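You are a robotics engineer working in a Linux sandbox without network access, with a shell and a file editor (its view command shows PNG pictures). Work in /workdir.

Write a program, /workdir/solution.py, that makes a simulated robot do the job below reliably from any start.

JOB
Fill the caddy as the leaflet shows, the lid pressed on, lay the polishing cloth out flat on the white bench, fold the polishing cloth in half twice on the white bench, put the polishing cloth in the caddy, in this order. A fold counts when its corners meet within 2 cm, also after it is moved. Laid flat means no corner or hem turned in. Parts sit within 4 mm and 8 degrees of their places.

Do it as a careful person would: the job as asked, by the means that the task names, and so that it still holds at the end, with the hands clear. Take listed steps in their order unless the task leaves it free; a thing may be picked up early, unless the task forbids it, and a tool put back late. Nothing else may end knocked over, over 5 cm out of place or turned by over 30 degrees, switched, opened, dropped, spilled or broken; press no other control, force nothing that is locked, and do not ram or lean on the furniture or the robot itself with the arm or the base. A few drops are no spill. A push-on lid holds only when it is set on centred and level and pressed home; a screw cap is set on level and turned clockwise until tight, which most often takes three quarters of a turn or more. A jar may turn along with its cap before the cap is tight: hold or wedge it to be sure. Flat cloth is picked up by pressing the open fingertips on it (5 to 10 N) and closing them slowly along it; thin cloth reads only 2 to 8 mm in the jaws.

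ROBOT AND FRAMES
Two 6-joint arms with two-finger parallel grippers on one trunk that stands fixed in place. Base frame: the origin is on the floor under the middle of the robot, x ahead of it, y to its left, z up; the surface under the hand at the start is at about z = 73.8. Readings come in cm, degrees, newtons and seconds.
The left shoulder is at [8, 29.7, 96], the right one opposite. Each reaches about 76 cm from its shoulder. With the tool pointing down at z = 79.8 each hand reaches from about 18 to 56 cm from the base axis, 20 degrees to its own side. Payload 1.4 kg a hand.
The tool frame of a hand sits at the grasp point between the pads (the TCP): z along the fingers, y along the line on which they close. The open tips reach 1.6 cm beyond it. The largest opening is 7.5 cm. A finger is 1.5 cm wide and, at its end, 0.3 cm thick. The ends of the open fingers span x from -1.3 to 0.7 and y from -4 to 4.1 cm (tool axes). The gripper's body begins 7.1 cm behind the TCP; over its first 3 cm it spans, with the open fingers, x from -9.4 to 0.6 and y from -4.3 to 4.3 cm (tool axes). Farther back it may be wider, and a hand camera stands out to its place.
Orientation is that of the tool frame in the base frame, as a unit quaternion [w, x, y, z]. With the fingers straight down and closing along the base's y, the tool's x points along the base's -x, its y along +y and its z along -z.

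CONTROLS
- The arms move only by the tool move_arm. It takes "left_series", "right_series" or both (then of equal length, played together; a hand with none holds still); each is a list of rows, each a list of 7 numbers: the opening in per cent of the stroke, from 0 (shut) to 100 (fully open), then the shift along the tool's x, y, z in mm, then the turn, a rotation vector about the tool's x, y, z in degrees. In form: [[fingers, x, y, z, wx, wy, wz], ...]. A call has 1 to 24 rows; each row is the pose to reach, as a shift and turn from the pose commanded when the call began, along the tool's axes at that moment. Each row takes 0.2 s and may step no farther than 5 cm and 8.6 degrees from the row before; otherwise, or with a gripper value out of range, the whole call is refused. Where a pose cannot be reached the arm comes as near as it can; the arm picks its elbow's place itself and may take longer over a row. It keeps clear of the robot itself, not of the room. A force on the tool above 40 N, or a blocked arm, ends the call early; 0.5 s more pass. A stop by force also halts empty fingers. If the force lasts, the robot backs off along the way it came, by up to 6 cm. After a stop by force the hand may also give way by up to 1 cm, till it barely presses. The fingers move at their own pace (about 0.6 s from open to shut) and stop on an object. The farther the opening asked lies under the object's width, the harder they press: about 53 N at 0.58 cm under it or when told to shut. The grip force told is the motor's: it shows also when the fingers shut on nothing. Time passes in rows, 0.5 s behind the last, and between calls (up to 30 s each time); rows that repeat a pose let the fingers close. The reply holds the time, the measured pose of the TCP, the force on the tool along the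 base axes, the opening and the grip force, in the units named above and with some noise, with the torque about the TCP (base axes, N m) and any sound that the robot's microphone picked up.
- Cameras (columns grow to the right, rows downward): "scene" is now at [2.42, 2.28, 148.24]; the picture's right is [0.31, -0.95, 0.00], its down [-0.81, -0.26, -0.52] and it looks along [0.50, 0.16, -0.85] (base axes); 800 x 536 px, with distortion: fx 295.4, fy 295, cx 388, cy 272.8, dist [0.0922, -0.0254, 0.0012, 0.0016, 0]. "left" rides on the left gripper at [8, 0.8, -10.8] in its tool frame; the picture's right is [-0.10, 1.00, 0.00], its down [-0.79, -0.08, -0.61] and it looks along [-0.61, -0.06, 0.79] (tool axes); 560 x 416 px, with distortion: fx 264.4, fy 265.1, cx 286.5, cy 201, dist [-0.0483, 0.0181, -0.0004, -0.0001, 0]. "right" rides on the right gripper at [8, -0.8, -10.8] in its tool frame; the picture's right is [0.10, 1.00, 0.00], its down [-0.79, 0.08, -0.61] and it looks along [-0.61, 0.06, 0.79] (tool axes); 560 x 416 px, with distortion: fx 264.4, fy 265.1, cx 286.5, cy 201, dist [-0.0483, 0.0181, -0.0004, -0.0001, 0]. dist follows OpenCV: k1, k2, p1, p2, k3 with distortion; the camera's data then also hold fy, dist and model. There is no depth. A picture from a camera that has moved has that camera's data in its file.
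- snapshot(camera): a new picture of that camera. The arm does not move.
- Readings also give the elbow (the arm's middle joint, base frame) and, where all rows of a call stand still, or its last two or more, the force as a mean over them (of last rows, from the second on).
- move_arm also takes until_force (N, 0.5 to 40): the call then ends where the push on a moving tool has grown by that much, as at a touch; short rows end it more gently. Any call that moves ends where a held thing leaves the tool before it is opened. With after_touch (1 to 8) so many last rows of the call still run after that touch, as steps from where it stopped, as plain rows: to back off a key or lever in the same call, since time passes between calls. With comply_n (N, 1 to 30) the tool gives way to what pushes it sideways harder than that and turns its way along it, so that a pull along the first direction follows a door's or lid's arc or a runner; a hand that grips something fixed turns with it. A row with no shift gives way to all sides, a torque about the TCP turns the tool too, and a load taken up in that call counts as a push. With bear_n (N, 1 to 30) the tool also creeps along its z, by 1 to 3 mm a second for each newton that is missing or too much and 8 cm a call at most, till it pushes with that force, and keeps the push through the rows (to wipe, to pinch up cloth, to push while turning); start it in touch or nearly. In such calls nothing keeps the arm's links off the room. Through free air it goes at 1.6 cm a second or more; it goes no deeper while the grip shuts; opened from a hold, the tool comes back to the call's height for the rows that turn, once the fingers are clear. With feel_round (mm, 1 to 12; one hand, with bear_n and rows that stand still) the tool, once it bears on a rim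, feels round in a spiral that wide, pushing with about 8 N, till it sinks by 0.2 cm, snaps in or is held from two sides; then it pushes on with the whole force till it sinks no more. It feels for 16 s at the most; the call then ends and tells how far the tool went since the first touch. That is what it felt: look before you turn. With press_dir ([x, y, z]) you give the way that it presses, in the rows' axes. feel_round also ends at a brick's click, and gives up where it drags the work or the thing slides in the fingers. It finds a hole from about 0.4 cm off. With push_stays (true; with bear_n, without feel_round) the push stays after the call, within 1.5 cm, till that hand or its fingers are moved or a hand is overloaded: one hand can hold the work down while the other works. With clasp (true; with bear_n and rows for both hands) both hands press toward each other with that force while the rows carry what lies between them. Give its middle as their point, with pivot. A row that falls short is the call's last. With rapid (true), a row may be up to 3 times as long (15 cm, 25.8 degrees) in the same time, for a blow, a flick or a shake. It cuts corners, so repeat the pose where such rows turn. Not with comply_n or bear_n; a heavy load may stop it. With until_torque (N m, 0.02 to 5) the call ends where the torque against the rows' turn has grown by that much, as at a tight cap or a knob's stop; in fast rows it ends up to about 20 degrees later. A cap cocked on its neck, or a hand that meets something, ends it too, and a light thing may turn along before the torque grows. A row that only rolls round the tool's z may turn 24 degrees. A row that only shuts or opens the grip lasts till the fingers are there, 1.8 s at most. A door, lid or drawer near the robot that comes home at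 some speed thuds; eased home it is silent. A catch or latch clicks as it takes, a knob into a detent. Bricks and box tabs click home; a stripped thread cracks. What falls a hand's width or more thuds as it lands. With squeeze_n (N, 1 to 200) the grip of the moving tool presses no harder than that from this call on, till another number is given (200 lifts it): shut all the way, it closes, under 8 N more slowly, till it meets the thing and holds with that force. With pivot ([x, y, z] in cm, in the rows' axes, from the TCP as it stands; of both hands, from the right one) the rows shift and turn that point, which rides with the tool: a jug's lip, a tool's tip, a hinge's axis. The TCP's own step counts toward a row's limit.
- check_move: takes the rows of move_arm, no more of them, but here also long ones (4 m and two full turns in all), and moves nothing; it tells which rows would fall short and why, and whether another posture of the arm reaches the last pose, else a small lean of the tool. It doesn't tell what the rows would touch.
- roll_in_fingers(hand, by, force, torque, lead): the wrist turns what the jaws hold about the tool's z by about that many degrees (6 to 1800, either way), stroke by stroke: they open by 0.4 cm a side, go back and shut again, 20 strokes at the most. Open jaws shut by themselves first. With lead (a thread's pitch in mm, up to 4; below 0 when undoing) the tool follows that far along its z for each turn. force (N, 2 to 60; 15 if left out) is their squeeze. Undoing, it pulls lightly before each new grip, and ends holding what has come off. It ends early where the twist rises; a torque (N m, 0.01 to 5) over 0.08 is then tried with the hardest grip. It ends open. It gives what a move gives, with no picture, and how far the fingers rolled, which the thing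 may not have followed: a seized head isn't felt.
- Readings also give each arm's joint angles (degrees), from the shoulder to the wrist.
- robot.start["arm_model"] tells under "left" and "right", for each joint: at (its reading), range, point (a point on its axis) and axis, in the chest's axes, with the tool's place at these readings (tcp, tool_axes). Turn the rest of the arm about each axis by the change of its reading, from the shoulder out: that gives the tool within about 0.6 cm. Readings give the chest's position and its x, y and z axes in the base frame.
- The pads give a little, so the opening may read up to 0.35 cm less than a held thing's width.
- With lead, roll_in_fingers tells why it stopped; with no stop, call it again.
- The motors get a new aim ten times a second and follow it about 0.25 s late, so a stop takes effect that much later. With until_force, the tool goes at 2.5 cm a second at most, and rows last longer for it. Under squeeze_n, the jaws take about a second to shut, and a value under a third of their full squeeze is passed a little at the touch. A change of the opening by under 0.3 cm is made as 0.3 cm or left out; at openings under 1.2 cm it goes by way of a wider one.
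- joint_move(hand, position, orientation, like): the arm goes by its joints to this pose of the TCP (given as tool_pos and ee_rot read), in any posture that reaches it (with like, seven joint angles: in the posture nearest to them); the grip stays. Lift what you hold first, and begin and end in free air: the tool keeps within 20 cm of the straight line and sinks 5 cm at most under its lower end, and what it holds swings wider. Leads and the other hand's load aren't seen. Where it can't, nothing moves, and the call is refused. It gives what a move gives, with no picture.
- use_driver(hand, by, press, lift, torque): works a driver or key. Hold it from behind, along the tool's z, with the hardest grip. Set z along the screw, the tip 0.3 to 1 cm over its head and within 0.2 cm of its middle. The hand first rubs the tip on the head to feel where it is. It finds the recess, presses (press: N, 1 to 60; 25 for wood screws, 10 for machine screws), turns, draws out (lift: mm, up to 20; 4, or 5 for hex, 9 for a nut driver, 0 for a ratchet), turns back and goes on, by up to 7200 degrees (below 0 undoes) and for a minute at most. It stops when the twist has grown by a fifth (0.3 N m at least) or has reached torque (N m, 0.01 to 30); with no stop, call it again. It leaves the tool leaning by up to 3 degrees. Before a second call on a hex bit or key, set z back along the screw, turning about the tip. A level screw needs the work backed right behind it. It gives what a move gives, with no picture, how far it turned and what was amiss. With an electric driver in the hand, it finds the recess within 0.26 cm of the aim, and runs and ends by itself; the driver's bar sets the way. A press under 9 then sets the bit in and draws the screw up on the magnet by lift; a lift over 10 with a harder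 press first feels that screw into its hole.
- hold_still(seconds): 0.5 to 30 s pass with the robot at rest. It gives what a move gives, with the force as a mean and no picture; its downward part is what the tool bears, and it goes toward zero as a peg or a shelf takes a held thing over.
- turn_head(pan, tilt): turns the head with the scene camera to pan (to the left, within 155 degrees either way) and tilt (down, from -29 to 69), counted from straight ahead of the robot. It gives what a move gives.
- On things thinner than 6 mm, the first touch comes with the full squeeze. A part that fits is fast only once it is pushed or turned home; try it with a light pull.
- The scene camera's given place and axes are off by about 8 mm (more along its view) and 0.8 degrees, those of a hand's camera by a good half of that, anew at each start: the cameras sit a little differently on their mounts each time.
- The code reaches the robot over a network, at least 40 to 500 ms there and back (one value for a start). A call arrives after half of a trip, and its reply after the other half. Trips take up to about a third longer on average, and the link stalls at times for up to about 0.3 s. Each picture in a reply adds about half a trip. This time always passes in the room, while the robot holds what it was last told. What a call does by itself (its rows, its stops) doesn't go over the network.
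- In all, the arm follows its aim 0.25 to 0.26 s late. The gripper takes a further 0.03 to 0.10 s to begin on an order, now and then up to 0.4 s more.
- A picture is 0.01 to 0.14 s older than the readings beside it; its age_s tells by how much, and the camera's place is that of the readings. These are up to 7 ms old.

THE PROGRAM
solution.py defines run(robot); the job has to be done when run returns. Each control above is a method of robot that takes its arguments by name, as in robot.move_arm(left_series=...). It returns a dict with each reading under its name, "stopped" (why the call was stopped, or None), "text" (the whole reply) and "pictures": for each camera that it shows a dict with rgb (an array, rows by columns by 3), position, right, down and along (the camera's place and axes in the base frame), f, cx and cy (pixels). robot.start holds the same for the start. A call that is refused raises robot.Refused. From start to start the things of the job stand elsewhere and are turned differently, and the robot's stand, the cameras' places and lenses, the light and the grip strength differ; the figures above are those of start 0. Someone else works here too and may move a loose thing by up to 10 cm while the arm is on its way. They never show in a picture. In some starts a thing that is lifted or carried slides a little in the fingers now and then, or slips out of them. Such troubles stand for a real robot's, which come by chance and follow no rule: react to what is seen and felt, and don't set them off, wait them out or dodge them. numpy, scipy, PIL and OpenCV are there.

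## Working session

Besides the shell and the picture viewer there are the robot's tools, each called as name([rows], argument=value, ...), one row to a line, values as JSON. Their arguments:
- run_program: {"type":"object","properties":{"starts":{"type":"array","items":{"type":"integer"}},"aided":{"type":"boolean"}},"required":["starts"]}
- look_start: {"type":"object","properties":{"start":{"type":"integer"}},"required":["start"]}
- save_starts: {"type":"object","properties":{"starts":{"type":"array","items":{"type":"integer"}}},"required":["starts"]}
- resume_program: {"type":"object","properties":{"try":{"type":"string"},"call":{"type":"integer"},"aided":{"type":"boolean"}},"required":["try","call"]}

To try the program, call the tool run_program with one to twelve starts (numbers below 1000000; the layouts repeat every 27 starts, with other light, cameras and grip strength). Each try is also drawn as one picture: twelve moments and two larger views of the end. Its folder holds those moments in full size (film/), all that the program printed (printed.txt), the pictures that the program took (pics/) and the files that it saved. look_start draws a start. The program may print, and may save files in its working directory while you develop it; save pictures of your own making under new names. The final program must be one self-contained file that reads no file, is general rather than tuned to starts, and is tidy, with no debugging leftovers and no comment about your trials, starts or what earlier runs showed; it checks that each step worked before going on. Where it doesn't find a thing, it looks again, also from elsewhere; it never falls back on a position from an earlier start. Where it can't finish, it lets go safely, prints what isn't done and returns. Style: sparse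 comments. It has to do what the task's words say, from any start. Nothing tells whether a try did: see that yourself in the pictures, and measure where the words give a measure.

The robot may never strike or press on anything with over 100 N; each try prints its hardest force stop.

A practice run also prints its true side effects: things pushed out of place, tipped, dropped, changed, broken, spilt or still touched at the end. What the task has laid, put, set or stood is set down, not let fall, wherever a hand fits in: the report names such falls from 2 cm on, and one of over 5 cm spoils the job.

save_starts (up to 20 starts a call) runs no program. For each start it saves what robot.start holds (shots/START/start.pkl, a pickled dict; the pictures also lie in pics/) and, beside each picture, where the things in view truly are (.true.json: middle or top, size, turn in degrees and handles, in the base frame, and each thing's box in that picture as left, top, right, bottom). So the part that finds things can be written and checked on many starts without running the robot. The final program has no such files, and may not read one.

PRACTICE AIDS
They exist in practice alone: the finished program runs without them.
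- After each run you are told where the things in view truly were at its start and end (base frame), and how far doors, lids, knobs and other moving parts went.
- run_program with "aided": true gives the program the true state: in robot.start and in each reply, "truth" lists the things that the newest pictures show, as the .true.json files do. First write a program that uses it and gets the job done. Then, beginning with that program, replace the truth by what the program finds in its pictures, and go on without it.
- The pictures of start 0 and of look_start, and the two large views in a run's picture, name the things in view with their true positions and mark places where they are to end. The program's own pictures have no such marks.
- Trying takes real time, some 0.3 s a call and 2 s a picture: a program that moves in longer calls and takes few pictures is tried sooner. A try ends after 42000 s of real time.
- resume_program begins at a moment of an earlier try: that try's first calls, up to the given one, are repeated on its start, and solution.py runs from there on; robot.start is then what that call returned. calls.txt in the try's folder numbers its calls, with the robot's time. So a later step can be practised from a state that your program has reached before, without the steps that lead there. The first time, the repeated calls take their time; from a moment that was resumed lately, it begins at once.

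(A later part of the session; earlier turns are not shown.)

```bash
cd /workdir; cat > dev/kin.py <<'E'
import numpy as np
import cv2
from scipy import ndimage, optimize
from scipy.spatial.transform import Rotation

HANDS = ("left", "right")
SIDE = {"left": 1.0, "right": -1.0}
UP = np.array([0.0, 0.0, 1.0])


# ---------------------------------------------------------------- geometry

def unit(v):
    v = np.asarray(v, float)
    return v / np.maximum(np.linalg.norm(v, axis=-1, keepdims=True), 1e-9)


def norm(v):
    return np.linalg.norm(v, axis=-1)


def rot_x(a):
    c, s = np.cos(np.radians(a)), np.sin(np.radians(a))
    return np.array([[1, 0, 0], [0, c, -s], [0, s, c]])


def rot_y(a):
    c, s = np.cos(np.radians(a)), np.sin(np.radians(a))
    return np.array([[c, 0, s], [0, 1, 0], [-s, 0, c]])


def rot_z(a):
    c, s = np.cos(np.radians(a)), np.sin(np.radians(a))
    return np.array([[c, -s, 0], [s, c, 0], [0, 0, 1]])


def rot_vec(v):
    return cv2.Rodrigues(np.radians(np.asarray(v, float)))[0]


def turn_of(R):
    return np.degrees(Rotation.from_matrix(R).as_rotvec())


def pose(R=None, p=(0, 0, 0)):
    T = np.eye(4)
    if R is not None:
        T[:3, :3] = R
    T[:3, 3] = p
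    return T


def inv(T):
    return pose(T[:3, :3].T, -T[:3, :3].T @ T[:3, 3])


def apply(T, pts):
    return np.asarray(pts, float) @ T[:3, :3].T + T[:3, 3]


def shifted(T, d):
    return pose(T[:3, :3], T[:3, 3] + d)


def twist(v):
    return pose(rot_vec(v[3:]), v[:3])


def untwist(T):
    return np.r_[T[:3, 3], turn_of(T[:3, :3])]


def blend(A, B, t):
    return A @ twist(t * untwist(inv(A) @ B))


def wrap(a, period=360.0):
    return (a + period / 2) % period - period / 2


def heading(v):
    return np.degrees(np.arctan2(v[1], v[0]))


def toward(a):
    return np.array([np.cos(np.radians(a)), np.sin(np.radians(a)), 0.0])


def tool_axes(azimuth, tilt):
    """Jaws level, fingers leaning from straight down toward the azimuth."""
    return rot_z(azimuth) @ rot_y(-tilt) @ np.diag([-1.0, 1.0, -1.0])


# ---------------------------------------------------------------- arm model

SHOULDER_OUT, UPPER_ARM, WRIST_LINK = 2.0, 26.4, 7.4
FOREARM = np.array([24.5, 0.0, 6.0])
WRIST_TO_TCP = np.array([4.4, 0.0, 16.63])
TOOL_AT_ZERO = np.array([[0.0, 0, 1], [0, 1, 0], [-1, 0, 0]])
JOINT_MIN = np.array([-145.0, -86, 16, -87, -86, -116])
JOINT_MAX = np.array([145.0, 116, 172, 87, 86, 116])


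def arm_root(hand):
    return np.array([6.0, 30.0 * SIDE[hand], 96.0])


def chain(hand, q):
    """Tool pose and the points shoulder, elbow, forearm's end, wrist."""
    R = rot_z(q[0])
    shoulder = arm_root(hand) + R[:, 0] * SHOULDER_OUT
    R = R @ rot_y(q[1])
    elbow = shoulder + R[:, 2] * UPPER_ARM
    R = R @ rot_y(q[2] - 90)
    fore = elbow + R @ FOREARM
    R = R @ rot_y(q[3])
    wrist = fore + R[:, 0] * WRIST_LINK
    R = R @ rot_z(q[4]) @ rot_x(q[5]) @ TOOL_AT_ZERO
    return pose(R, wrist + R @ WRIST_TO_TCP), np.array([shoulder, elbow, fore, wrist])


def fk(hand, q):
    return chain(hand, q)[0]


def ik(hand, T, strict=True):
    R = T[:3, :3]
    w = T[:3, 3] - R @ WRIST_TO_TCP - arm_root(hand)
    q1 = heading(w)
    M = rot_z(-q1) @ R @ TOOL_AT_ZERO.T
    q5 = np.degrees(np.arcsin(np.clip(M[1, 0], -1, 1)))
    pitch = np.degrees(np.arctan2(-M[2, 0], M[0, 0]))
    q6 = np.degrees(np.arctan2(-M[1, 2], M[1, 1]))
    out = np.hypot(w[0], w[1]) - SHOULDER_OUT - WRIST_LINK * np.cos(np.radians(pitch))
    up = w[2] + WRIST_LINK * np.sin(np.radians(pitch))
    a, b = UPPER_ARM, norm(FOREARM)
    c = (out * out + up * up - a * a - b * b) / (2 * a * b)
    if strict and abs(c) > 1:
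        return None
    bend = np.arccos(np.clip(c, -1, 1))
    q2 = np.degrees(np.arctan2(out, up) - np.arctan2(b * np.sin(bend), a + b * np.cos(bend)))
    q3 = np.degrees(bend + np.arctan2(FOREARM[2], FOREARM[0]))
    q = np.array([q1, q2, q3, wrap(pitch + 90 - q2 - q3), q5, q6])
    if strict and ((q < JOINT_MIN) | (q > JOINT_MAX)).any():
        return None
    return q


def jacobian(hand, q):
    """Shift (cm) and turn (degrees) of the tool in base axes for each degree of a joint."""
    T, (shoulder, elbow, fore, wrist) = chain(hand, q)
    plane = rot_z(q[0])
    axes = np.array([UP, plane[:, 1], plane[:, 1], plane[:, 1],
                     (plane @ rot_y(q[1] + q[2] + q[3] - 90))[:, 2], T[:3, 2]])
    at = np.array([arm_root(hand), shoulder, elbow, fore, wrist, wrist])
    return np.vstack([np.radians(np.cross(axes, T[:3, 3] - at)).T, axes.T])
E
cat > dev/arm0.py <<'E'
import pickle, time
STROKE = 7.5
class Rig:
    def __init__(self, robot):
        self.robot = robot
        self.state = robot.start
        self.aim = {h: self.read(h) for h in HANDS}
        self.grip = {h: self.state[h+'_finger_gap'] if self.state[h+'_finger_force']<5 else 0 for h in HANDS}
        self.log = []
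        self.truth = {}
        self.note(robot.start)
    def note(self, r):
        t = r.get('truth')
        if t:
            for x in (t['things'] if isinstance(t, dict) else t):
                self.truth[x['name'] + ('_top' if 'top' in x else '')] = x
    def call(self, name, **k):
        r = getattr(self.robot, name)(**k)
        if 'left_tool_pos' in r: self.state = r
        self.note(r)
        return r
    def rec(self, name, k, r):
        self.log.append(dict(name=name, k=k, r=r, state={a:b for a,b in self.state.items() if a not in ('pictures','scene','left','right')}, aim={h:self.aim[h].copy() for h in HANDS}, grip=dict(self.grip), truth=dict(self.truth)))
    def read(self, h):
        w, x, y, z = self.state[h + '_ee_rot']
        return pose(Rotation.from_quat([x, y, z, w]).as_matrix(), self.state[h + '_tool_pos'])
    def snap(self, cam, tag=''):
        r = self.call('snapshot', camera=cam)
        self.rec('snapshot', dict(camera=cam, tag=tag), r)
        return r['pictures'][cam]
    def play(self, paths, **opts):
        n = max(len(p) for p in paths.values())
        for i in range(0, n, 24):
            k = dict(opts)
            for h, p in paths.items():
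                p = (p + [p[-1]] * n)[i:min(i + 24, n)]
                rows = []
                for T, g in p:
                    d = untwist(inv(self.aim[h]) @ T)
                    rows.append([float(np.clip(g / STROKE * 100, 0, 100)), *(d[:3] * 10).tolist(), *d[3:].tolist()])
                k[h + '_series'] = rows
                self.aim[h], self.grip[h] = p[-1]
            r = self.call('move_arm', **k)
            self.rec('move_arm', k, r)
            if r['stopped']:
                print('STOPPED', r['stopped'])
                for h in paths: self.aim[h] = self.read(h)
                return r
        return r
    def line(self, h, *Ts, step=3.0, grip=None, turn=7.5):
        A = self.aim[h]; out = []
        g = self.grip[h] if grip is None else grip
        for B in Ts:
            d = untwist(inv(A) @ B)
            n = max(1, int(np.ceil(max(norm(d[:3]) / step, norm(d[3:]) / turn))))
            out += [(blend(A, B, (i + 1) / n), g) for i in range(n)]
            A = B
        return out
    def swing(self, h, q, grip=None):
        q0 = ik(h, self.aim[h], False)
        g = self.grip[h] if grip is None else grip
        out = []; last = self.aim[h]; prev = last
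        for t in np.linspace(0, 1, 300)[1:]:
            T = fk(h, q0 + t * (q - q0))
            d = untwist(inv(last) @ T)
            if norm(d[:3]) > 4.5 or norm(d[3:]) > 8.2:
                out.append((prev, g)); last = prev
            prev = T
        return out + [(prev, g)]
    def go(self, h, *Ts, step=3.0, grip=None, **opts):
        return self.play({h: self.line(h, *Ts, step=step, grip=grip)}, **opts)
    def park(self, *hs):
        self.play({h: self.swing(h, np.array([15 * SIDE[h], -62, 140, 50, 0, 0.])) for h in hs})
    def save(self):
        pickle.dump(self.log, open('log.pkl', 'wb'))
E
cat > dev/e1.py <<'E'
def run(robot):
    r = Rig(robot)
    rng = np.random.default_rng(1)
    r.park(*HANDS)
    r.snap('scene')
    c = r.truth['caddy']; z0 = r.truth['white bench_top']['top'][2]
    C = pose(rot_z(c['yaw']), [*c['centre'][:2], z0])
    for h, n in (('right', 14), ('left', 5)):
        k = 0
        for _ in range(3000):
            tgt = apply(C, [rng.uniform(-7, 7), rng.uniform(2, 11), 3])
            az = heading(tgt - arm_root(h)) + rng.uniform(-50, 50)
            R = tool_axes(az, rng.uniform(-25, 35))
            p = tgt - R @ np.array([-0.61, 0, 0.79]) * rng.uniform(6, 16 if h == 'right' else 30)
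            p[2] = max(p[2], z0 + 15)
            q = ik(h, pose(R, p))
            if q is None or q[2] < 30: continue
            r.play({h: r.swing(h, q)})
            r.snap(h)
            if k % 4 == 0: r.snap('scene')
            print(h, np.round(q, 1), np.round(ik(h, r.read(h), False) - q, 2), r.state[h + '_wrist_force'])
            k += 1
            if k >= n: break
        r.park(h)
    r.save()
E
cat dev/kin.py dev/arm0.py dev/e1.py > solution.py
python3 - <<'E'
import sys; sys.path.insert(0,'/workdir/dev')
from kin import *
q=np.array([48.26,24.93,78.37,75.78,90-89.27,48.11])
print(fk('right',q),ik('right',fk('right',q)))
print(chain('left',np.array([15,-62,140,50,0,0.])))
E
```

```text
[[-9.99995568e-01 -2.73237688e-03  1.18199494e-03  2.72310541e+01]
 [-2.70762095e-03  9.99786967e-01  2.04618891e-02 -9.66424352e-01]
 [-1.23765273e-03  2.04585980e-02 -9.99789935e-01  9.61119950e+01]
 [ 0.00000000e+00  0.00000000e+00  0.00000000e+00  1.00000000e+00]] [48.26 24.93 78.37 75.78  0.73 48.11]
(array([[ -0.59468332,  -0.25881905,   0.76115994,  23.03344274],
       [ -0.15934492,   0.96592583,   0.20395219,  34.56409723],
       [ -0.78801075,   0.        ,  -0.61566148, 101.09517872],
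       [  0.        ,   0.        ,   0.        ,   1.        ]]), array([[  7.93185165,  30.51763809,  96.        ],
       [-14.58370206,  24.48461365, 108.39404926],
       [  7.35937603,  30.36424371, 119.35677129],
       [ 12.99195957,  31.87348992, 114.80087637]]))
```

run_program(starts=[0,1,3,5], aided=true)

```text
start 0: the program ran to its end; ended at 41 s after 48 calls; force stops 0; side effects: none; picture: runs/005_start0/film.png
truly, at the start (base frame, cm): caddy middle [46.2, -12.1, 75.3], turned -82.0 degrees; beeswax tin middle [56.1, 29.7, 76.0], turned 144.0 degrees; round wax brush middle [44.3, 9.9, 79.3], turned -113.0 degrees; small oil flask middle [62.3, 19.0, 77.9], turned -163.0 degrees; cork block middle [32.2, 19.9, 76.2], turned 8.0 degrees; tin lid middle [47.4, 19.7, 74.3], turned -8.0 degrees; polishing cloth middle [40.2, 47.3, 75.9], its own corners [[43.9, 43.3, 73.9], [48.3, 48.9, 75.6], [37.1, 49.9, 78.7], [27.5, 44.0, 73.9]], 22% lying open; white bench top [57.0, 19.7, 73.8], turned -81.0 degrees; caddy top [42.2, -12.6, 74.4], turned -82.0 degrees; brush stand middle [52.2, 5.8, 75.0], turned -81.0 degrees
truly, at the end (base frame, cm): caddy middle [46.2, -12.1, 75.3], turned -82.0 degrees; beeswax tin middle [56.1, 29.7, 76.0], turned 144.0 degrees; round wax brush middle [44.3, 9.9, 79.3], turned -113.0 degrees; small oil flask middle [62.3, 19.0, 77.9], turned -163.0 degrees; cork block middle [32.2, 19.9, 76.2], turned 8.0 degrees; tin lid middle [47.4, 19.7, 74.3], turned -8.0 degrees; polishing cloth middle [40.2, 47.3, 75.9], its own corners [[43.9, 43.3, 73.9], [48.3, 48.9, 75.6], [37.1, 49.9, 78.7], [27.5, 44.0, 73.9]], 22% lying open; white bench top [57.0, 19.7, 73.8], turned -81.0 degrees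; caddy top [42.2, -12.6, 74.4], turned -82.0 degrees
right [ 31.1  33.2  84.5  38.9 -22.3  41.3] [  6.47  11.93 -28.66  20.62  14.19   4.37] [-11.3, -9.7, -3.1]
right [22.7 61.5 31.7 78.9 -1.3  9.4] [ 12.95   3.37 -12.76   2.55  -1.48  26.26] [-7.0, -4.2, -0.8]
right [22.1 25.8 94.  39.2 -7.9 19.7] [18.9   4.04 -8.68  5.04 -7.8  31.93] [7.8, 7.0, 1.6]
right [ 19.5  -3.3 133.3  16.2  -1.4   2.2] [ 32.66   9.86  -9.72   2.94 -22.48  41.69] [3.3, 4.6, 0.7]
right [ 18.3  14.4 109.7  35.1   6.1 -15.6] [ 24.94   0.2   -0.55  -7.79 -12.88  36.16] [-8.0, -5.3, -0.9]
right [16.  40.4 70.4 66.6  0.1 -2.9] [17.58 -6.69  7.87 -9.39  0.71 30.54] [-6.0, -3.9, -1.7]
right [ 24.8  35.4  79.1  46.7 -13.7  34.8] [ 15.77   4.59 -12.79   9.61  -4.95  29.66] [-6.9, -7.3, -2.1]
right [ 16.8  36.1  78.7  45.4  19.6 -42.9] [ 17.2   -4.72   7.75 -16.19 -10.35  30.1 ] [1.5, 1.6, 0.0]
right [ 21.7  14.7 108.8  39.4   6.1 -19. ] [23.98  4.33 -5.89 -6.64 -9.79 35.81] [2.2, 2.6, -2.5]
right [ 19.4  10.8 114.5  32.8   8.  -19.1] [ 26.09   3.63  -4.07  -6.5  -13.54  36.33] [4.9, 5.8, 0.1]
right [ 25.1  56.8  41.5  81.4   0.2 -41.7] [ 13.61   8.65 -22.18   1.8    1.58  26.86] [-5.5, -3.2, -2.3]
right [ 14.1  33.6  81.7  50.4  20.3 -53.7] [ 18.77  -6.98  10.46 -19.21  -8.51  32.72] [6.6, 4.3, 1.1]
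right [ 23.5  42.3  67.9  71.8  -0.5 -14.1] [15.98  0.7  -6.05 -3.51  3.64 28.9 ] [0.8, 0.5, -0.5]
right [ 11.1  30.9  85.1  54.8   9.1 -44.6] [ 20.27  -7.71  11.74 -14.03  -4.22  34.08] [5.3, 5.2, 1.8]
left [-29.2  39.2  75.9  37.3 -22.   35.6] [-0.58  1.07 -0.46  1.56 -2.31 -1.53] [-10.6, 6.2, -1.5]
left [-29.3  23.5  96.9  42.8 -12.4  35.3] [-0.43  2.64 -1.68  0.67 -3.17 -0.49] [5.9, -2.3, -0.5]
left [-36.5  36.1  77.1  52.1  -2.6  10. ] [-0.28  1.1  -1.2   1.55 -3.85  0.32] [-8.1, 7.2, -1.7]
left [-60.3  48.2  54.6  68.8  19.9 -66.7] [ 0.05  0.23 -2.23  1.93 -4.07  1.31] [-6.1, 14.5, -2.9]
left [-41.6  48.1  56.8  59.1   4.7 -15.8] [-0.75  2.6  -3.21  3.29 -2.92 -0.97] [4.0, -4.1, 1.2]

start 1: the program ran to its end; ended at 55 s after 48 calls; force stops 0; side effects: none; picture: runs/005_start1/film.png
truly, at the start (base frame, cm): caddy middle [57.6, -25.3, 76.1], turned 84.0 degrees; beeswax tin middle [39.9, 17.4, 76.8], turned 6.0 degrees; round wax brush middle [66.3, 0.0, 80.1], turned 35.0 degrees; small oil flask middle [38.0, -6.7, 78.8], turned 163.0 degrees; cork block middle [42.2, 6.4, 77.0], turned 29.0 degrees; tin lid middle [54.7, 7.5, 75.2], turned -123.0 degrees; polishing cloth middle [43.7, 34.3, 77.0], its own corners [[47.2, 31.8, 74.7], [53.9, 35.9, 76.3], [45.5, 39.7, 76.5], [31.7, 33.5, 74.7]], 21% lying open; white bench top [63.7, 6.3, 74.6], turned -85.0 degrees; caddy top [61.6, -25.8, 75.2], turned 84.0 degrees; brush stand middle [63.5, -3.5, 75.8], turned -76.0 degrees
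truly, at the end (base frame, cm): caddy middle [57.6, -25.3, 76.1], turned 84.0 degrees; beeswax tin middle [39.9, 17.4, 76.8], turned 6.0 degrees; round wax brush middle [66.3, 0.0, 80.1], turned 35.0 degrees; small oil flask middle [38.0, -6.7, 78.8], turned 163.0 degrees; cork block middle [42.2, 6.4, 77.0], turned 29.0 degrees; tin lid middle [54.7, 7.5, 75.2], turned -123.0 degrees; polishing cloth middle [43.7, 34.3, 77.0], its own corners [[47.2, 31.8, 74.7], [53.9, 35.9, 76.3], [45.5, 39.7, 76.5], [31.7, 33.5, 74.7]], 21% lying open; white bench top [63.7, 6.3, 74.6], turned -85.0 degrees; caddy top [61.6, -25.8, 75.2], turned 84.0 degrees
right [ 22.8   7.2 118.1  32.9 -23.9  45.4] [ 0.55 -0.02 -0.78  2.65  2.01  0.28] [-4.2, -3.5, 0.0]
right [ 6.8 27.7 88.3 56.1 -1.3  9.5] [ 1.45  0.04 -0.16  0.76  0.72  0.87] [-10.6, -1.2, -1.9]
right [ 15.8  17.4 104.   37.8  -8.   20.2] [ 0.9   2.14 -2.1   2.17  2.04  0.58] [8.7, 1.3, 0.4]
right [ 11.4  -2.7 130.7  18.2  -1.4   2.1] [ 1.1   1.89 -2.01  2.26  0.91  1.06] [6.8, 3.6, 0.9]
right [  2.   17.9 103.2  38.1   6.  -15.4] [ 1.4  -0.51  0.76  0.18  0.66  1.02] [-7.8, 1.1, -1.3]
right [10.4 40.8 69.2 79.3 -1.5 -9.1] [ 0.79  0.77 -1.5   1.44  2.   -0.24] [-8.0, -2.5, -0.8]
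right [ 18.5  16.5 105.   40.  -14.2  36.2] [ 0.65  1.84 -1.89  2.08  1.96  0.03] [6.3, 1.7, 0.4]
right [-14.8   7.6 116.5  37.6  21.  -47.4] [ 1.47  1.96 -0.95  1.57  0.35  0.72] [4.4, -0.9, -0.7]
right [ -3.   18.9 101.3  42.6   6.  -18.7] [ 1.1   0.36 -0.26  0.85  1.36  0.41] [-7.6, -1.5, -1.4]
right [ -4.5   7.6 116.3  34.2   8.1 -19.4] [ 1.7   1.8  -1.53  1.98  0.48  0.73] [6.7, 1.0, 0.2]
right [ -2.   36.   76.2  67.5   0.2 -42.1] [ 0.77  1.24 -1.85  1.72  1.89  0.48] [-7.5, -0.6, -1.7]
right [-20.5  11.5 111.   45.   21.4 -58.6] [ 1.76  2.21 -0.81  0.95 -0.15  0.9 ] [3.8, -0.9, 0.3]
right [-0.4 34.3 79.5 68.3  1.4 33.6] [ 0.75  0.79 -0.89  0.98  1.54 -0.38] [-10.6, -1.0, -0.9]
right [  3.8  46.6  58.7  76.8  -0.5 -14.1] [ 0.8   1.37 -2.65  1.89  1.58  0.61] [-8.0, -1.1, -2.7]
left [-44.7  51.6  49.9  56.4 -14.1  31. ] [-0.35  1.71 -4.83  3.19 -2.48 -1.19] [-11.7, 11.3, -3.3]
left [-49.2  26.   95.   26.9  -4.7   7.4] [ 0.08  1.52 -2.41  2.3  -3.45 -0.53] [6.2, -5.2, 1.2]
left [-30.6  47.8  54.6  63.9 -19.1  53.4] [-0.87  1.58 -3.47  2.34 -1.97 -0.71] [-11.4, 5.4, -2.4]
left [-62.7  52.4  44.4  67.4  18.  -47.5] [-0.    1.96 -6.62  4.07 -3.69  0.32] [-2.4, 7.0, -0.7]
left [-46.6  45.9  63.1  37.8  -9.1  13.6] [-1.01  3.12 -4.73  4.   -2.1  -1.41] [-3.3, 2.3, -1.7]

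start 3: the program ran to its end; ended at 56 s after 48 calls; force stops 0; side effects: none; picture: runs/005_start3/film.png
truly, at the start (base frame, cm): caddy middle [38.9, -30.1, 74.5], turned -96.0 degrees; beeswax tin middle [38.7, -8.6, 75.2], turned 177.0 degrees; round wax brush middle [37.3, -0.1, 78.5], turned -103.0 degrees; small oil flask middle [54.3, -4.5, 77.2], turned -39.0 degrees; cork block middle [45.6, -13.1, 75.4], turned -171.0 degrees; tin lid middle [63.9, 1.7, 73.6], turned 84.0 degrees; polishing cloth middle [48.8, 32.1, 75.2], its own corners [[54.7, 28.9, 73.1], [58.0, 35.3, 74.0], [48.8, 36.9, 77.3], [39.2, 24.1, 73.2]], 19% lying open; white bench top [60.6, -2.1, 73.0], turned -96.0 degrees; caddy top [34.9, -29.7, 73.6], turned -96.0 degrees; brush stand middle [52.3, -14.2, 74.2], turned -96.0 degrees
truly, at the end (base frame, cm): caddy middle [38.9, -30.1, 74.5], turned -96.0 degrees; beeswax tin middle [38.7, -8.6, 75.2], turned 177.0 degrees; round wax brush middle [37.3, -0.1, 78.5], turned -103.0 degrees; small oil flask middle [54.3, -4.5, 77.2], turned -39.0 degrees; cork block middle [45.6, -13.1, 75.4], turned -171.0 degrees; tin lid middle [63.9, 1.7, 73.6], turned 84.0 degrees; polishing cloth middle [48.8, 32.1, 75.2], its own corners [[54.7, 28.9, 73.1], [58.0, 35.3, 74.0], [48.8, 36.9, 77.3], [39.2, 24.1, 73.2]], 19% lying open; white bench top [60.6, -2.1, 73.0], turned -96.0 degrees; caddy top [34.9, -29.7, 73.6], turned -96.0 degrees; brush stand middle [52.3, -14.2, 74.2], turned -96.0 degrees
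right [ 11.9  12.2 116.2  29.5 -23.6  44.6] [ 0.53  0.23 -0.97  2.36  1.94  0.12] [-1.0, -0.7, 0.3]
right [ 0.5 28.7 90.5 52.9 -1.3  9.5] [ 1.63  0.92 -1.17  1.5   0.6   0.96] [-10.7, 0.0, -1.9]
right [ -0.7   5.4 122.5  31.4  -8.4  21.1] [ 1.81  2.14 -1.62  2.18  1.62  0.81] [8.0, 0.4, 0.0]
right [-0.7 36.7 82.5 73.5  1.9  8.4] [1.55 0.31 0.05 0.6  0.66 0.54] [-8.4, 1.1, -0.6]
right [ -4.5 -29.4 153.1  22.5  -1.8   2.7] [ 2.1   2.06 -2.3   2.61  1.11  1.74] [6.4, 0.2, 2.1]
right [-7.1 40.1 72.1 82.3  5.4 20.2] [ 1.44  0.76 -0.71  0.95  0.47 -0.3 ] [-8.5, 1.6, -1.2]
right [ -7.4  -8.3 135.7  32.    6.8 -17.5] [ 1.39  1.41 -1.49  2.45  0.55  0.89] [4.2, -0.1, 1.0]
right [-1.010e+01  1.900e+01  1.051e+02  5.330e+01  1.000e-01 -2.900e+00] [ 1.45  0.84 -0.68  1.18  1.49 -0.14] [-6.4, 0.6, -0.1]
right [-4.1 40.2 73.9 75.2 -1.5 -9.1] [ 0.72  0.44 -0.4   0.78  1.91  0.18] [-8.2, -0.3, -0.7]
right [  0.7  42.5  71.2  81.1  -6.3 -22.4] [ 0.98  0.87 -1.09  0.92  1.94  0.24] [-0.2, 0.3, -0.2]
right [  3.2  14.1 111.9  35.6 -14.3  36.6] [ 1.14  2.35 -2.33  2.95  1.69  0.23] [4.6, -0.7, 0.2]
right [ -7.6  12.9 114.   34.4  20.8 -46.5] [ 1.61  1.96 -1.38  1.61  0.45  1.46] [6.0, -0.4, -0.6]
right [ -3.5  -9.2 135.8  36.5   6.9 -21.6] [ 1.45  1.25 -1.2   1.64  1.75  0.69] [6.0, -2.2, -0.3]
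right [ -6.4 -13.3 139.9  32.    9.3 -22.4] [ 2.14  1.63 -2.02  2.77  0.22  1.41] [2.5, 0.2, 0.8]
left [-73.   61.4  32.8  73.8  21.7 -60.1] [ 3.03 -1.94 -5.99  5.19 -3.41  2.54] [3.0, -7.1, 3.0]
left [-47.6  47.5  60.   55.1 -11.6  32.7] [ 3.17  2.66 -9.44  8.29 -3.21  1.6 ] [7.6, -8.2, 0.9]
left [-59.7  52.7  54.5  39.5  -0.5   0.7] [ 3.41 -2.04 -4.92  6.43 -4.44  1.27] [-3.0, 4.6, 0.6]
left [-52.8  61.   35.5  62.2   2.   -5. ] [  3.15   3.84 -16.12  10.77  -4.22   2.07] [-2.7, 4.0, -0.5]
left [-50.4  18.3 109.8  19.8  -4.9   7.7] [ 4.02 -0.7  -4.81  6.39 -4.03  1.72] [6.4, -7.0, 0.8]

start 5: the program ran to its end; ended at 51 s after 48 calls; force stops 0; side effects: none; picture: runs/005_start5/film.png
truly, at the start (base frame, cm): caddy middle [41.3, -33.6, 74.8], turned 82.0 degrees; beeswax tin middle [36.0, -6.9, 75.5], turned -151.0 degrees; round wax brush middle [48.0, -3.4, 78.8], turned -29.0 degrees; small oil flask middle [54.6, -7.8, 77.4], turned 40.0 degrees; cork block middle [49.5, 14.8, 75.7], turned 135.0 degrees; tin lid middle [58.4, 6.0, 73.8], turned -155.0 degrees; polishing cloth middle [47.6, 24.6, 75.1], its own corners [[51.6, 23.0, 73.4], [56.2, 28.1, 75.2], [45.0, 24.9, 77.6], [37.8, 20.8, 73.4]], 24% lying open; white bench top [57.1, -2.8, 73.3], turned -97.0 degrees; caddy top [45.3, -34.2, 73.9], turned 82.0 degrees; brush stand middle [48.7, -14.9, 74.5], turned -97.0 degrees
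truly, at the end (base frame, cm): caddy middle [41.3, -33.6, 74.8], turned 82.0 degrees; beeswax tin middle [36.0, -6.9, 75.5], turned -151.0 degrees; round wax brush middle [48.0, -3.4, 78.8], turned -29.0 degrees; small oil flask middle [54.6, -7.8, 77.4], turned 40.0 degrees; cork block middle [49.5, 14.8, 75.7], turned 135.0 degrees; tin lid middle [58.4, 6.0, 73.8], turned -155.0 degrees; polishing cloth middle [47.6, 24.6, 75.1], its own corners [[51.6, 23.0, 73.4], [56.2, 28.1, 75.2], [45.0, 24.9, 77.6], [37.8, 20.8, 73.4]], 24% lying open; white bench top [57.1, -2.8, 73.3], turned -97.0 degrees; caddy top [45.3, -34.2, 73.9], turned 82.0 degrees
right [ 25.1 -26.8 148.3  43.9 -28.7  61.5] [-35.81 -30.31 -10.65   8.29  27.33 -56.81] [-3.2, -3.5, 1.4]
right [ -6.5  -6.  132.   46.1  -1.4   9.9] [-10.33 -13.23 -20.23  18.39   6.7  -33.59] [-2.5, 2.4, -2.9]
right [ 10.3 -19.  142.9  35.9  -9.5  23.9] [-20.25 -19.27 -16.19  19.35  16.57 -41.57] [1.2, -3.4, 3.8]
right [-7.9 28.1 95.4 69.1  1.9  8.3] [  2.99 -15.08 -19.44  18.14  -4.89 -21.38] [-6.5, 2.1, -4.8]
right [  3.7 -50.3 158.9  37.6  -2.4   3.5] [-49.76   7.33 -26.89  26.64  42.73 -65.74] [1.7, 0.3, 2.8]
right [ -0.9  16.6 106.8  71.1   5.3  19.8] [ -1.67 -20.47 -12.79  16.03  -7.15 -26.43] [-5.4, -0.9, -2.8]
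right [-12.7 -16.9 141.5  35.1   7.2 -18.5] [-16.44  -6.01 -25.46  25.09  18.37 -39.09] [1.8, 0.2, 2.1]
right [ 4.200e+00  1.610e+01  1.083e+02  5.310e+01  1.000e-01 -2.900e+00] [  0.44 -23.77  -8.91  15.07  -0.77 -25.86] [-3.3, -0.9, -3.6]
right [ -0.6   5.3 122.7  61.3  -1.5  -9.1] [ -7.7  -20.12 -14.46  14.17  -2.79 -33.  ] [3.4, 1.5, 2.6]
right [ -2.3  19.4 106.5  69.   -6.1 -21.7] [ -0.87 -21.43 -12.18  11.48  -5.65 -25.32] [1.1, -1.9, -0.1]
right [ 14.9 -19.1 142.7  39.7 -16.2  42.9] [-23.5  -25.52 -11.88  13.87  18.44 -46.05] [0.7, -0.3, 1.9]
right [-45.6 -23.2 145.4  44.8  24.5 -60.9] [ -9.97  15.   -38.59  30.12  15.68 -39.36] [0.1, 4.0, -3.3]
right [-19.9 -14.1 138.9  38.4   7.1 -22.3] [-14.66  -2.74 -28.09  23.78  18.32 -37.37] [1.9, -5.0, 3.6]
right [-24.9 -28.4 148.2  39.2  10.6 -25.8] [-21.01   6.71 -31.31  24.    22.48 -43.91] [3.5, -2.4, 2.6]
left [-62.1  58.8  42.4  45.5  -0.5   0.7] [-0.5   2.45 -8.82  5.46 -2.61 -1.32] [-3.9, 6.8, -1.0]
left [-59.6  49.5  56.8  51.7 -14.1  31.1] [-0.86  2.42 -5.56  3.35 -2.14 -1.18] [7.8, -13.3, 0.7]
left [-63.4  24.4 100.4  23.   -4.7   7.5] [ 0.04  1.14 -4.13  3.91 -3.77 -0.24] [5.5, -6.9, -0.9]
left [-45.6  42.1  67.4  57.1 -19.3  54.2] [-0.6   0.79 -3.62  2.45 -2.28 -0.54] [-9.1, 7.5, -2.1]
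left [-78.7  42.3  65.2  57.1  18.3 -48.7] [-0.04  1.32 -5.25  4.19 -3.46  0.44] [2.6, -10.4, 1.5]
```

```bash
cd /workdir; python3 - <<'E'
import sys,pickle; sys.path.insert(0,'/workdir/dev')
from kin import *
np.set_printoptions(precision=1,suppress=True,linewidth=150)
known=('clock','left_','right_','chest','head','left joints','right joints')
for s in (0,3,5):
    L=pickle.load(open(f'runs/005_start{s}/log.pkl','rb'))
    for i,e in enumerate(L):
        if e['name']!='move_arm': continue
        ex=[l for l in e['r']['text'].split('\n') if not l.startswith(known)]
        if ex or i==0:
            print(s,i,ex,[ (k,len(v)) for k,v in e['k'].items()],e['r']['clock'])
            for h in HANDS: print('    ',e['aim'][h][:3,3],e['r'][h+'_tool_pos'],e['r'][h+'_joint angles'])
print([k for k in L[0]['r'].keys() if not k.startswith(known)])
E
```

```text
0 0 ["left hand out of reach, approached as far as the arm can: row 7 (row 7: the arm would meet the robot's body; short by 0.6 cm and 4.0 degrees)"] [('left_series', 10), ('right_series', 10)] 2.1
     [ 23.   34.6 101.1] [23.4, 34.09, 101.14] [-13.3, -57.0, 0.0, 137.1, 52.0, 90.1, 1.0]
     [ 23.  -34.6 101.1] [26.29, -28.71, 103.28] [0.7, -40.8, 0.0, 124.6, 57.0, 89.5, 12.1]
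0 5 ["right hand out of reach, approached as far as the arm can: row 2 (row 2: the arm can't take that pose from this posture; short by 0.5 cm and 5.0 degrees)"] [('right_series', 5)] 6.2
     [ 23.   34.6 101.1] [23.39, 34.11, 101.14] [-13.4, -57.0, 0.0, 137.1, 52.0, 90.2, 1.0]
     [ 51.  -10.7  88.8] [47.44, 1.93, 91.56] [35.7, 64.9, 0.0, 18.9, 81.4, 92.7, 35.7]
0 34 ['right hand out of reach, approached as far as the arm can: row 9 (row 9: joint 4 at its end (1 is at the shoulder); short by 1.6 cm and 5.0 degrees)'] [('right_series', 10)] 28.1
     [ 23.   34.6 101.1] [23.38, 34.12, 101.14] [-13.4, -57.0, 0.0, 137.1, 52.0, 90.2, 1.0]
     [ 23.  -34.6 101.1] [16.92, -16.02, 100.41] [82.3, -23.6, 0.0, 122.2, 87.4, 135.8, 104.2]
3 0 ["left hand out of reach, approached as far as the arm can: row 7 (row 7: the arm would meet the robot's body; short by 0.6 cm and 2.0 degrees)", "right hand out of reach, approached as far as the arm can: row 7 (row 7: the arm would meet the robot's body; short by 0.5 cm and 2.0 degrees)"] [('left_series', 8), ('right_series', 8)] 2.3
     [ 23.   34.6 101.1] [23.07, 33.87, 101.64] [-12.1, -59.0, 0.0, 136.9, 52.5, 91.2, 2.0]
     [ 23.  -34.6 101.1] [23.12, -33.85, 101.59] [-12.7, -59.1, 0.0, 137.2, 52.3, 90.4, 1.7]
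3 35 ['left hand out of reach, approached as far as the arm can: row 16 (row 16: the arm would meet the other arm; short by 3.1 cm and 1.0 degrees)'] [('left_series', 17)] 42.2
     [ 23.9 -19.9  88.7] [25.62, -18.94, 92.85] [70.0, 59.6, 0.0, 26.5, 79.2, 108.3, 57.6]
     [ 23.  -34.6 101.1] [23.79, -33.89, 101.7] [-12.7, -58.1, 0.0, 137.3, 50.5, 89.7, 0.6]
5 0 ["left hand out of reach, approached as far as the arm can: row 7 (row 7: the arm would meet the robot's body; short by 0.9 cm and 3.0 degrees)", "right hand out of reach, approached as far as the arm can: row 7 (row 7: the arm would meet the robot's body; short by 0.9 cm and 3.0 degrees)"] [('left_series', 8), ('right_series', 8)] 2.1
     [ 23.   34.6 101.1] [23.43, 34.02, 101.37] [-13.1, -57.4, 0.0, 137.0, 51.8, 90.2, 1.1]
     [ 23.  -34.6 101.1] [23.19, -33.78, 101.53] [-13.1, -58.3, 0.0, 136.8, 52.6, 89.6, 1.2]
5 2 ["right hand out of reach, approached as far as the arm can: row 1 (row 1: the arm would meet the robot's body; short by 1.8 cm and 5.0 degrees)"] [('right_series', 5)] 3.4
     [ 23.   34.6 101.1] [23.43, 34.03, 101.37] [-13.1, -57.4, 0.0, 137.0, 51.8, 90.2, 1.1]
     [ 24.3 -26.5  88.3] [23.37, -33.32, 100.78] [-10.7, -57.1, 0.0, 137.6, 52.2, 91.3, 4.6]
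5 14 ['right hand out of reach, approached as far as the arm can: row 7 (row 7: joint 4 at its end (1 is at the shoulder); short by 0.4 cm and 2.0 degrees)'] [('right_series', 7)] 14.8
     [ 23.   34.6 101.1] [23.43, 34.03, 101.37] [-13.1, -57.4, 0.0, 137.0, 51.8, 90.2, 1.1]
     [ 29.4 -27.4  90.8] [27.46, -32.02, 104.1] [-2.7, -3.9, 0.0, 94.0, 87.1, 91.7, -6.8]
5 34 ['right hand out of reach, approached as far as the arm can: row 4 (row 4: joint 4 at its end (1 is at the shoulder); short by 0.9 cm and 2.0 degrees)'] [('right_series', 5)] 33.1
     [ 23.   34.6 101.1] [23.42, 34.04, 101.37] [-13.1, -57.4, 0.0, 137.0, 51.8, 90.2, 1.1]
     [ 23.  -34.6 101.1] [22.74, -41.21, 111.97] [-74.3, -30.3, 0.0, 107.6, 87.7, 25.7, -80.1]
['stopped', 'text', 'left hand out of reach, approached as far as the arm can', 'right hand out of reach, approached as far as the arm can', 'truth', 'pictures']
```

```bash
cd /workdir; cat > dev/util.py <<'E'
import cv2,numpy as np,pickle,glob,json,sys
np.set_printoptions(precision=2,suppress=True,linewidth=170)
def montage(ims,cols,out='/workdir/v/a.png',scale=1.0,rgb=True):
    ims=[cv2.resize(i,None,fx=scale,fy=scale,interpolation=cv2.INTER_AREA if scale<1 else cv2.INTER_CUBIC) for i in ims]
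    ims=[i if i.ndim==3 else cv2.cvtColor(i,cv2.COLOR_GRAY2RGB) for i in ims]
    H=max(i.shape[0] for i in ims);W=max(i.shape[1] for i in ims)
    rows=-(-len(ims)//cols)
    m=np.zeros((rows*H,cols*W,3),np.uint8)
    for k,i in enumerate(ims): m[k//cols*H:k//cols*H+i.shape[0],k%cols*W:k%cols*W+i.shape[1]]=i
    cv2.imwrite(out,m[:,:,::-1] if rgb else m)
def label(im,t,y=14,c=(255,0,255)):
    im=np.ascontiguousarray(im); cv2.putText(im,str(t),(3,y),0,0.5,c,1,cv2.LINE_AA); return im
def snaps(path,cam=None):
    return [e for e in pickle.load(open(path,'rb')) if e['name']=='snapshot' and (cam is None or e['k']['camera'] in cam)]
def pic(e): return e['r']['pictures'][e['k']['camera']]
E
python3 - <<'E'
import sys; sys.path.insert(0,'/workdir/dev')
from util import *
S=snaps('runs/005_start1/log.pkl',('right','left'))
montage([label(pic(e)['rgb'][::-1,::-1],i) for i,e in enumerate(S[:16])],4,scale=0.6)
E
```

```text
(no output)
```

View /workdir/v/a.png

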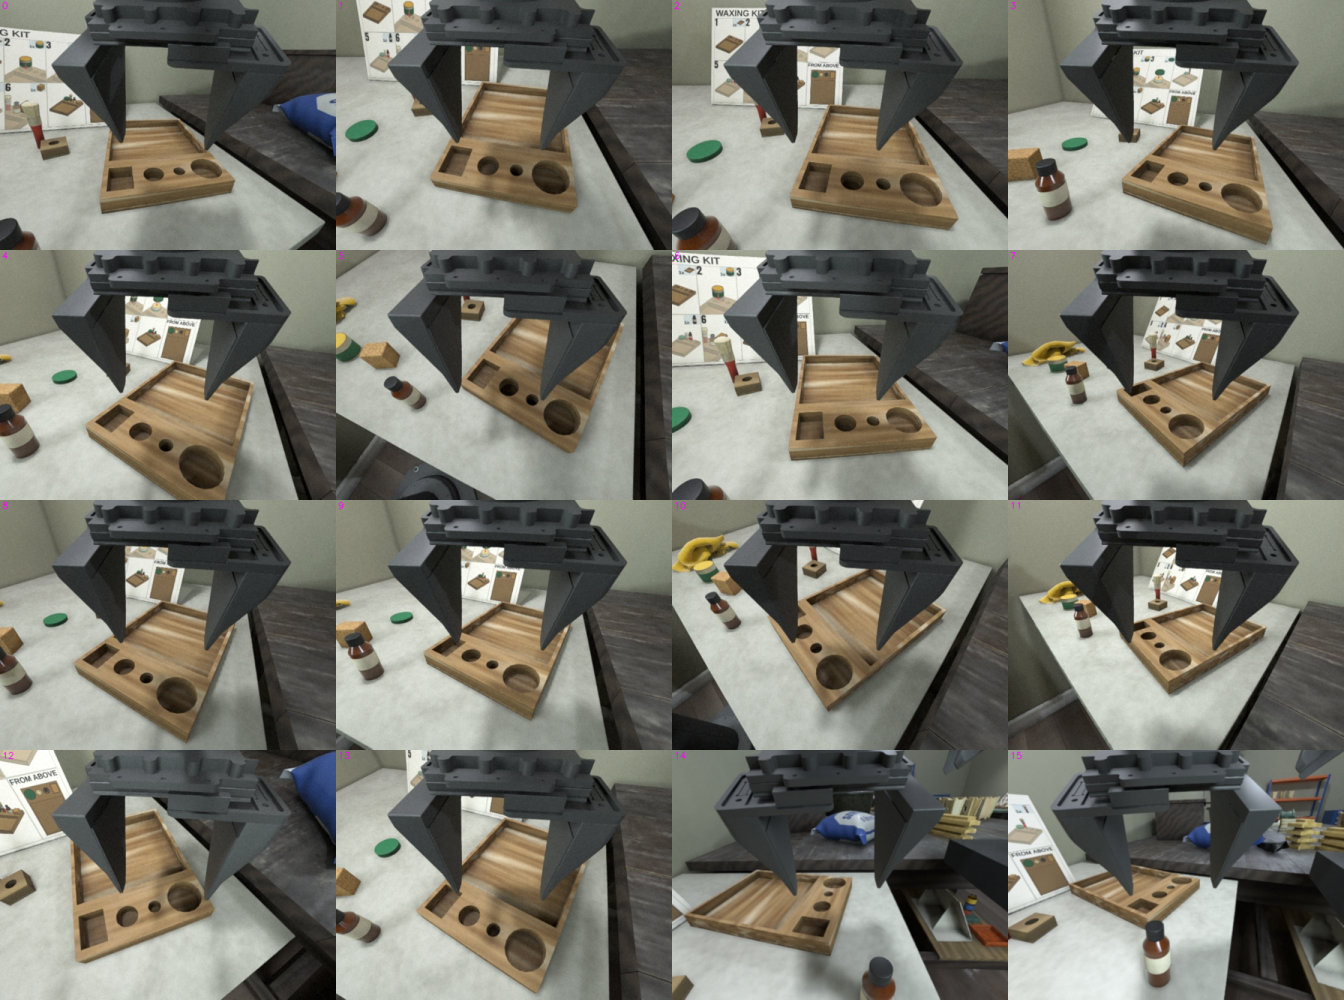

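```bash
cd /workdir; cat > dev/view.py <<'E'


# ---------------------------------------------------------------- pictures

class View:
    """A picture with its camera; T takes camera axes to the frame in use."""

    def __init__(self, picture):
        self.rgb = np.asarray(picture["rgb"])
        self.height, self.width = self.rgb.shape[:2]
        self.focal = np.array([picture["f"], picture.get("fy", picture["f"])])
        self.centre = np.array([picture["cx"], picture["cy"]])
        self.dist = np.asarray(picture.get("dist", np.zeros(5)), float)
        u, _, vt = np.linalg.svd(np.column_stack([picture[k] for k in ("right", "down", "along")]))
        self.told = pose(u @ vt, picture["position"])
        self.T = self.told.copy()
        self.clear = np.ones((self.height, self.width), bool)
        r, g, b = cv2.split(np.log(cv2.GaussianBlur(self.rgb.astype(np.float32), (0, 0), 0.7) + 16))
        self.tone = cv2.merge([(r + g + b) / 3, 1.5 * (r - g), g - b])

    def pixels(self, local):
        xy = local[..., :2] / np.maximum(local[..., 2:], 0.05)
        x, y = xy[..., 0], xy[..., 1]
        k1, k2, p1, p2, k3 = self.dist
        r2 = np.minimum(x * x + y * y, 2.6)
        bent = xy * (1 + r2 * (k1 + r2 * (k2 + r2 * k3)))[..., None]
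        x, y = np.clip(x, -2, 2), np.clip(y, -2, 2)
        bent += np.stack([2 * p1 * x * y + p2 * (r2 + 2 * x * x), p1 * (r2 + 2 * y * y) + 2 * p2 * x * y], -1)
        return bent * self.focal + self.centre

    def project(self, points):
        return self.pixels(apply(inv(self.T), points))

    def rays(self, px):
        K = np.array([[self.focal[0], 0, self.centre[0]], [0, self.focal[1], self.centre[1]], [0, 0, 1]])
        px = np.asarray(px, float)
        xy = cv2.undistortPoints(px.reshape(-1, 1, 2), K, self.dist).reshape(px.shape)
        return np.concatenate([xy, np.ones_like(xy[..., :1])], -1) @ self.T[:3, :3].T

    def at_height(self, px, z):
        d = self.rays(px)
        return self.T[:3, 3] + d * ((z - self.T[2, 3]) / np.minimum(d[..., 2:], -1e-3))

    def shows(self, px):
        c = np.round(px).astype(int)
        inside = (c[..., 0] > 2) & (c[..., 0] < self.width - 3) & (c[..., 1] > 2) & (c[..., 1] < self.height - 3)
        return inside & self.clear[np.clip(c[..., 1], 0, self.height - 1), np.clip(c[..., 0], 0, self.width - 1)]

    def hull(self, local, margin=0):
        """Mask of the convex body whose points are given in camera axes."""
        mask = np.zeros((self.height, self.width), np.uint8)
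        local = local[local[:, 2] > 0.5]
        if len(local) > 2:
            rim = cv2.convexHull(np.round(np.clip(self.pixels(local), -9000, 9000)).astype(np.int32))
            cv2.fillConvexPoly(mask, rim, 1)
            if margin:
                cv2.polylines(mask, [rim], True, int(margin > 0), 2 * abs(int(margin)))
        return mask > 0


def sample(image, px):
    px = np.asarray(px, np.float32)
    flat = px.reshape(len(px), -1, 2)
    out = cv2.remap(image, flat, None, cv2.INTER_LINEAR, borderMode=cv2.BORDER_REPLICATE)
    return out.reshape(px.shape[:-1] + image.shape[2:])
E
python3 - <<'E'
import sys; sys.path.insert(0,'/workdir/dev')
from util import *
exec(open('dev/kin.py').read()+open('dev/view.py').read())
S=snaps('runs/005_start1/log.pkl',('right','left'))
v=View(pic(S[2]))
im=v.rgb[::-1,::-1]
crop=im[160:400,180:500]
big=cv2.resize(crop,None,fx=3,fy=3,interpolation=cv2.INTER_CUBIC)
L=snaps('runs/003_start0/log.pkl') if 0 else None
a=cv2.imread('runs/003_start0/pics/015_right.png')[::-1,::-1,::-1];b=cv2.imread('runs/003_start0/pics/018_right.png')[::-1,::-1,::-1]
montage([big],1)
montage([a[:270],b[:270]],1,'v/b.png',2)
E
```

```text
(no output)
```

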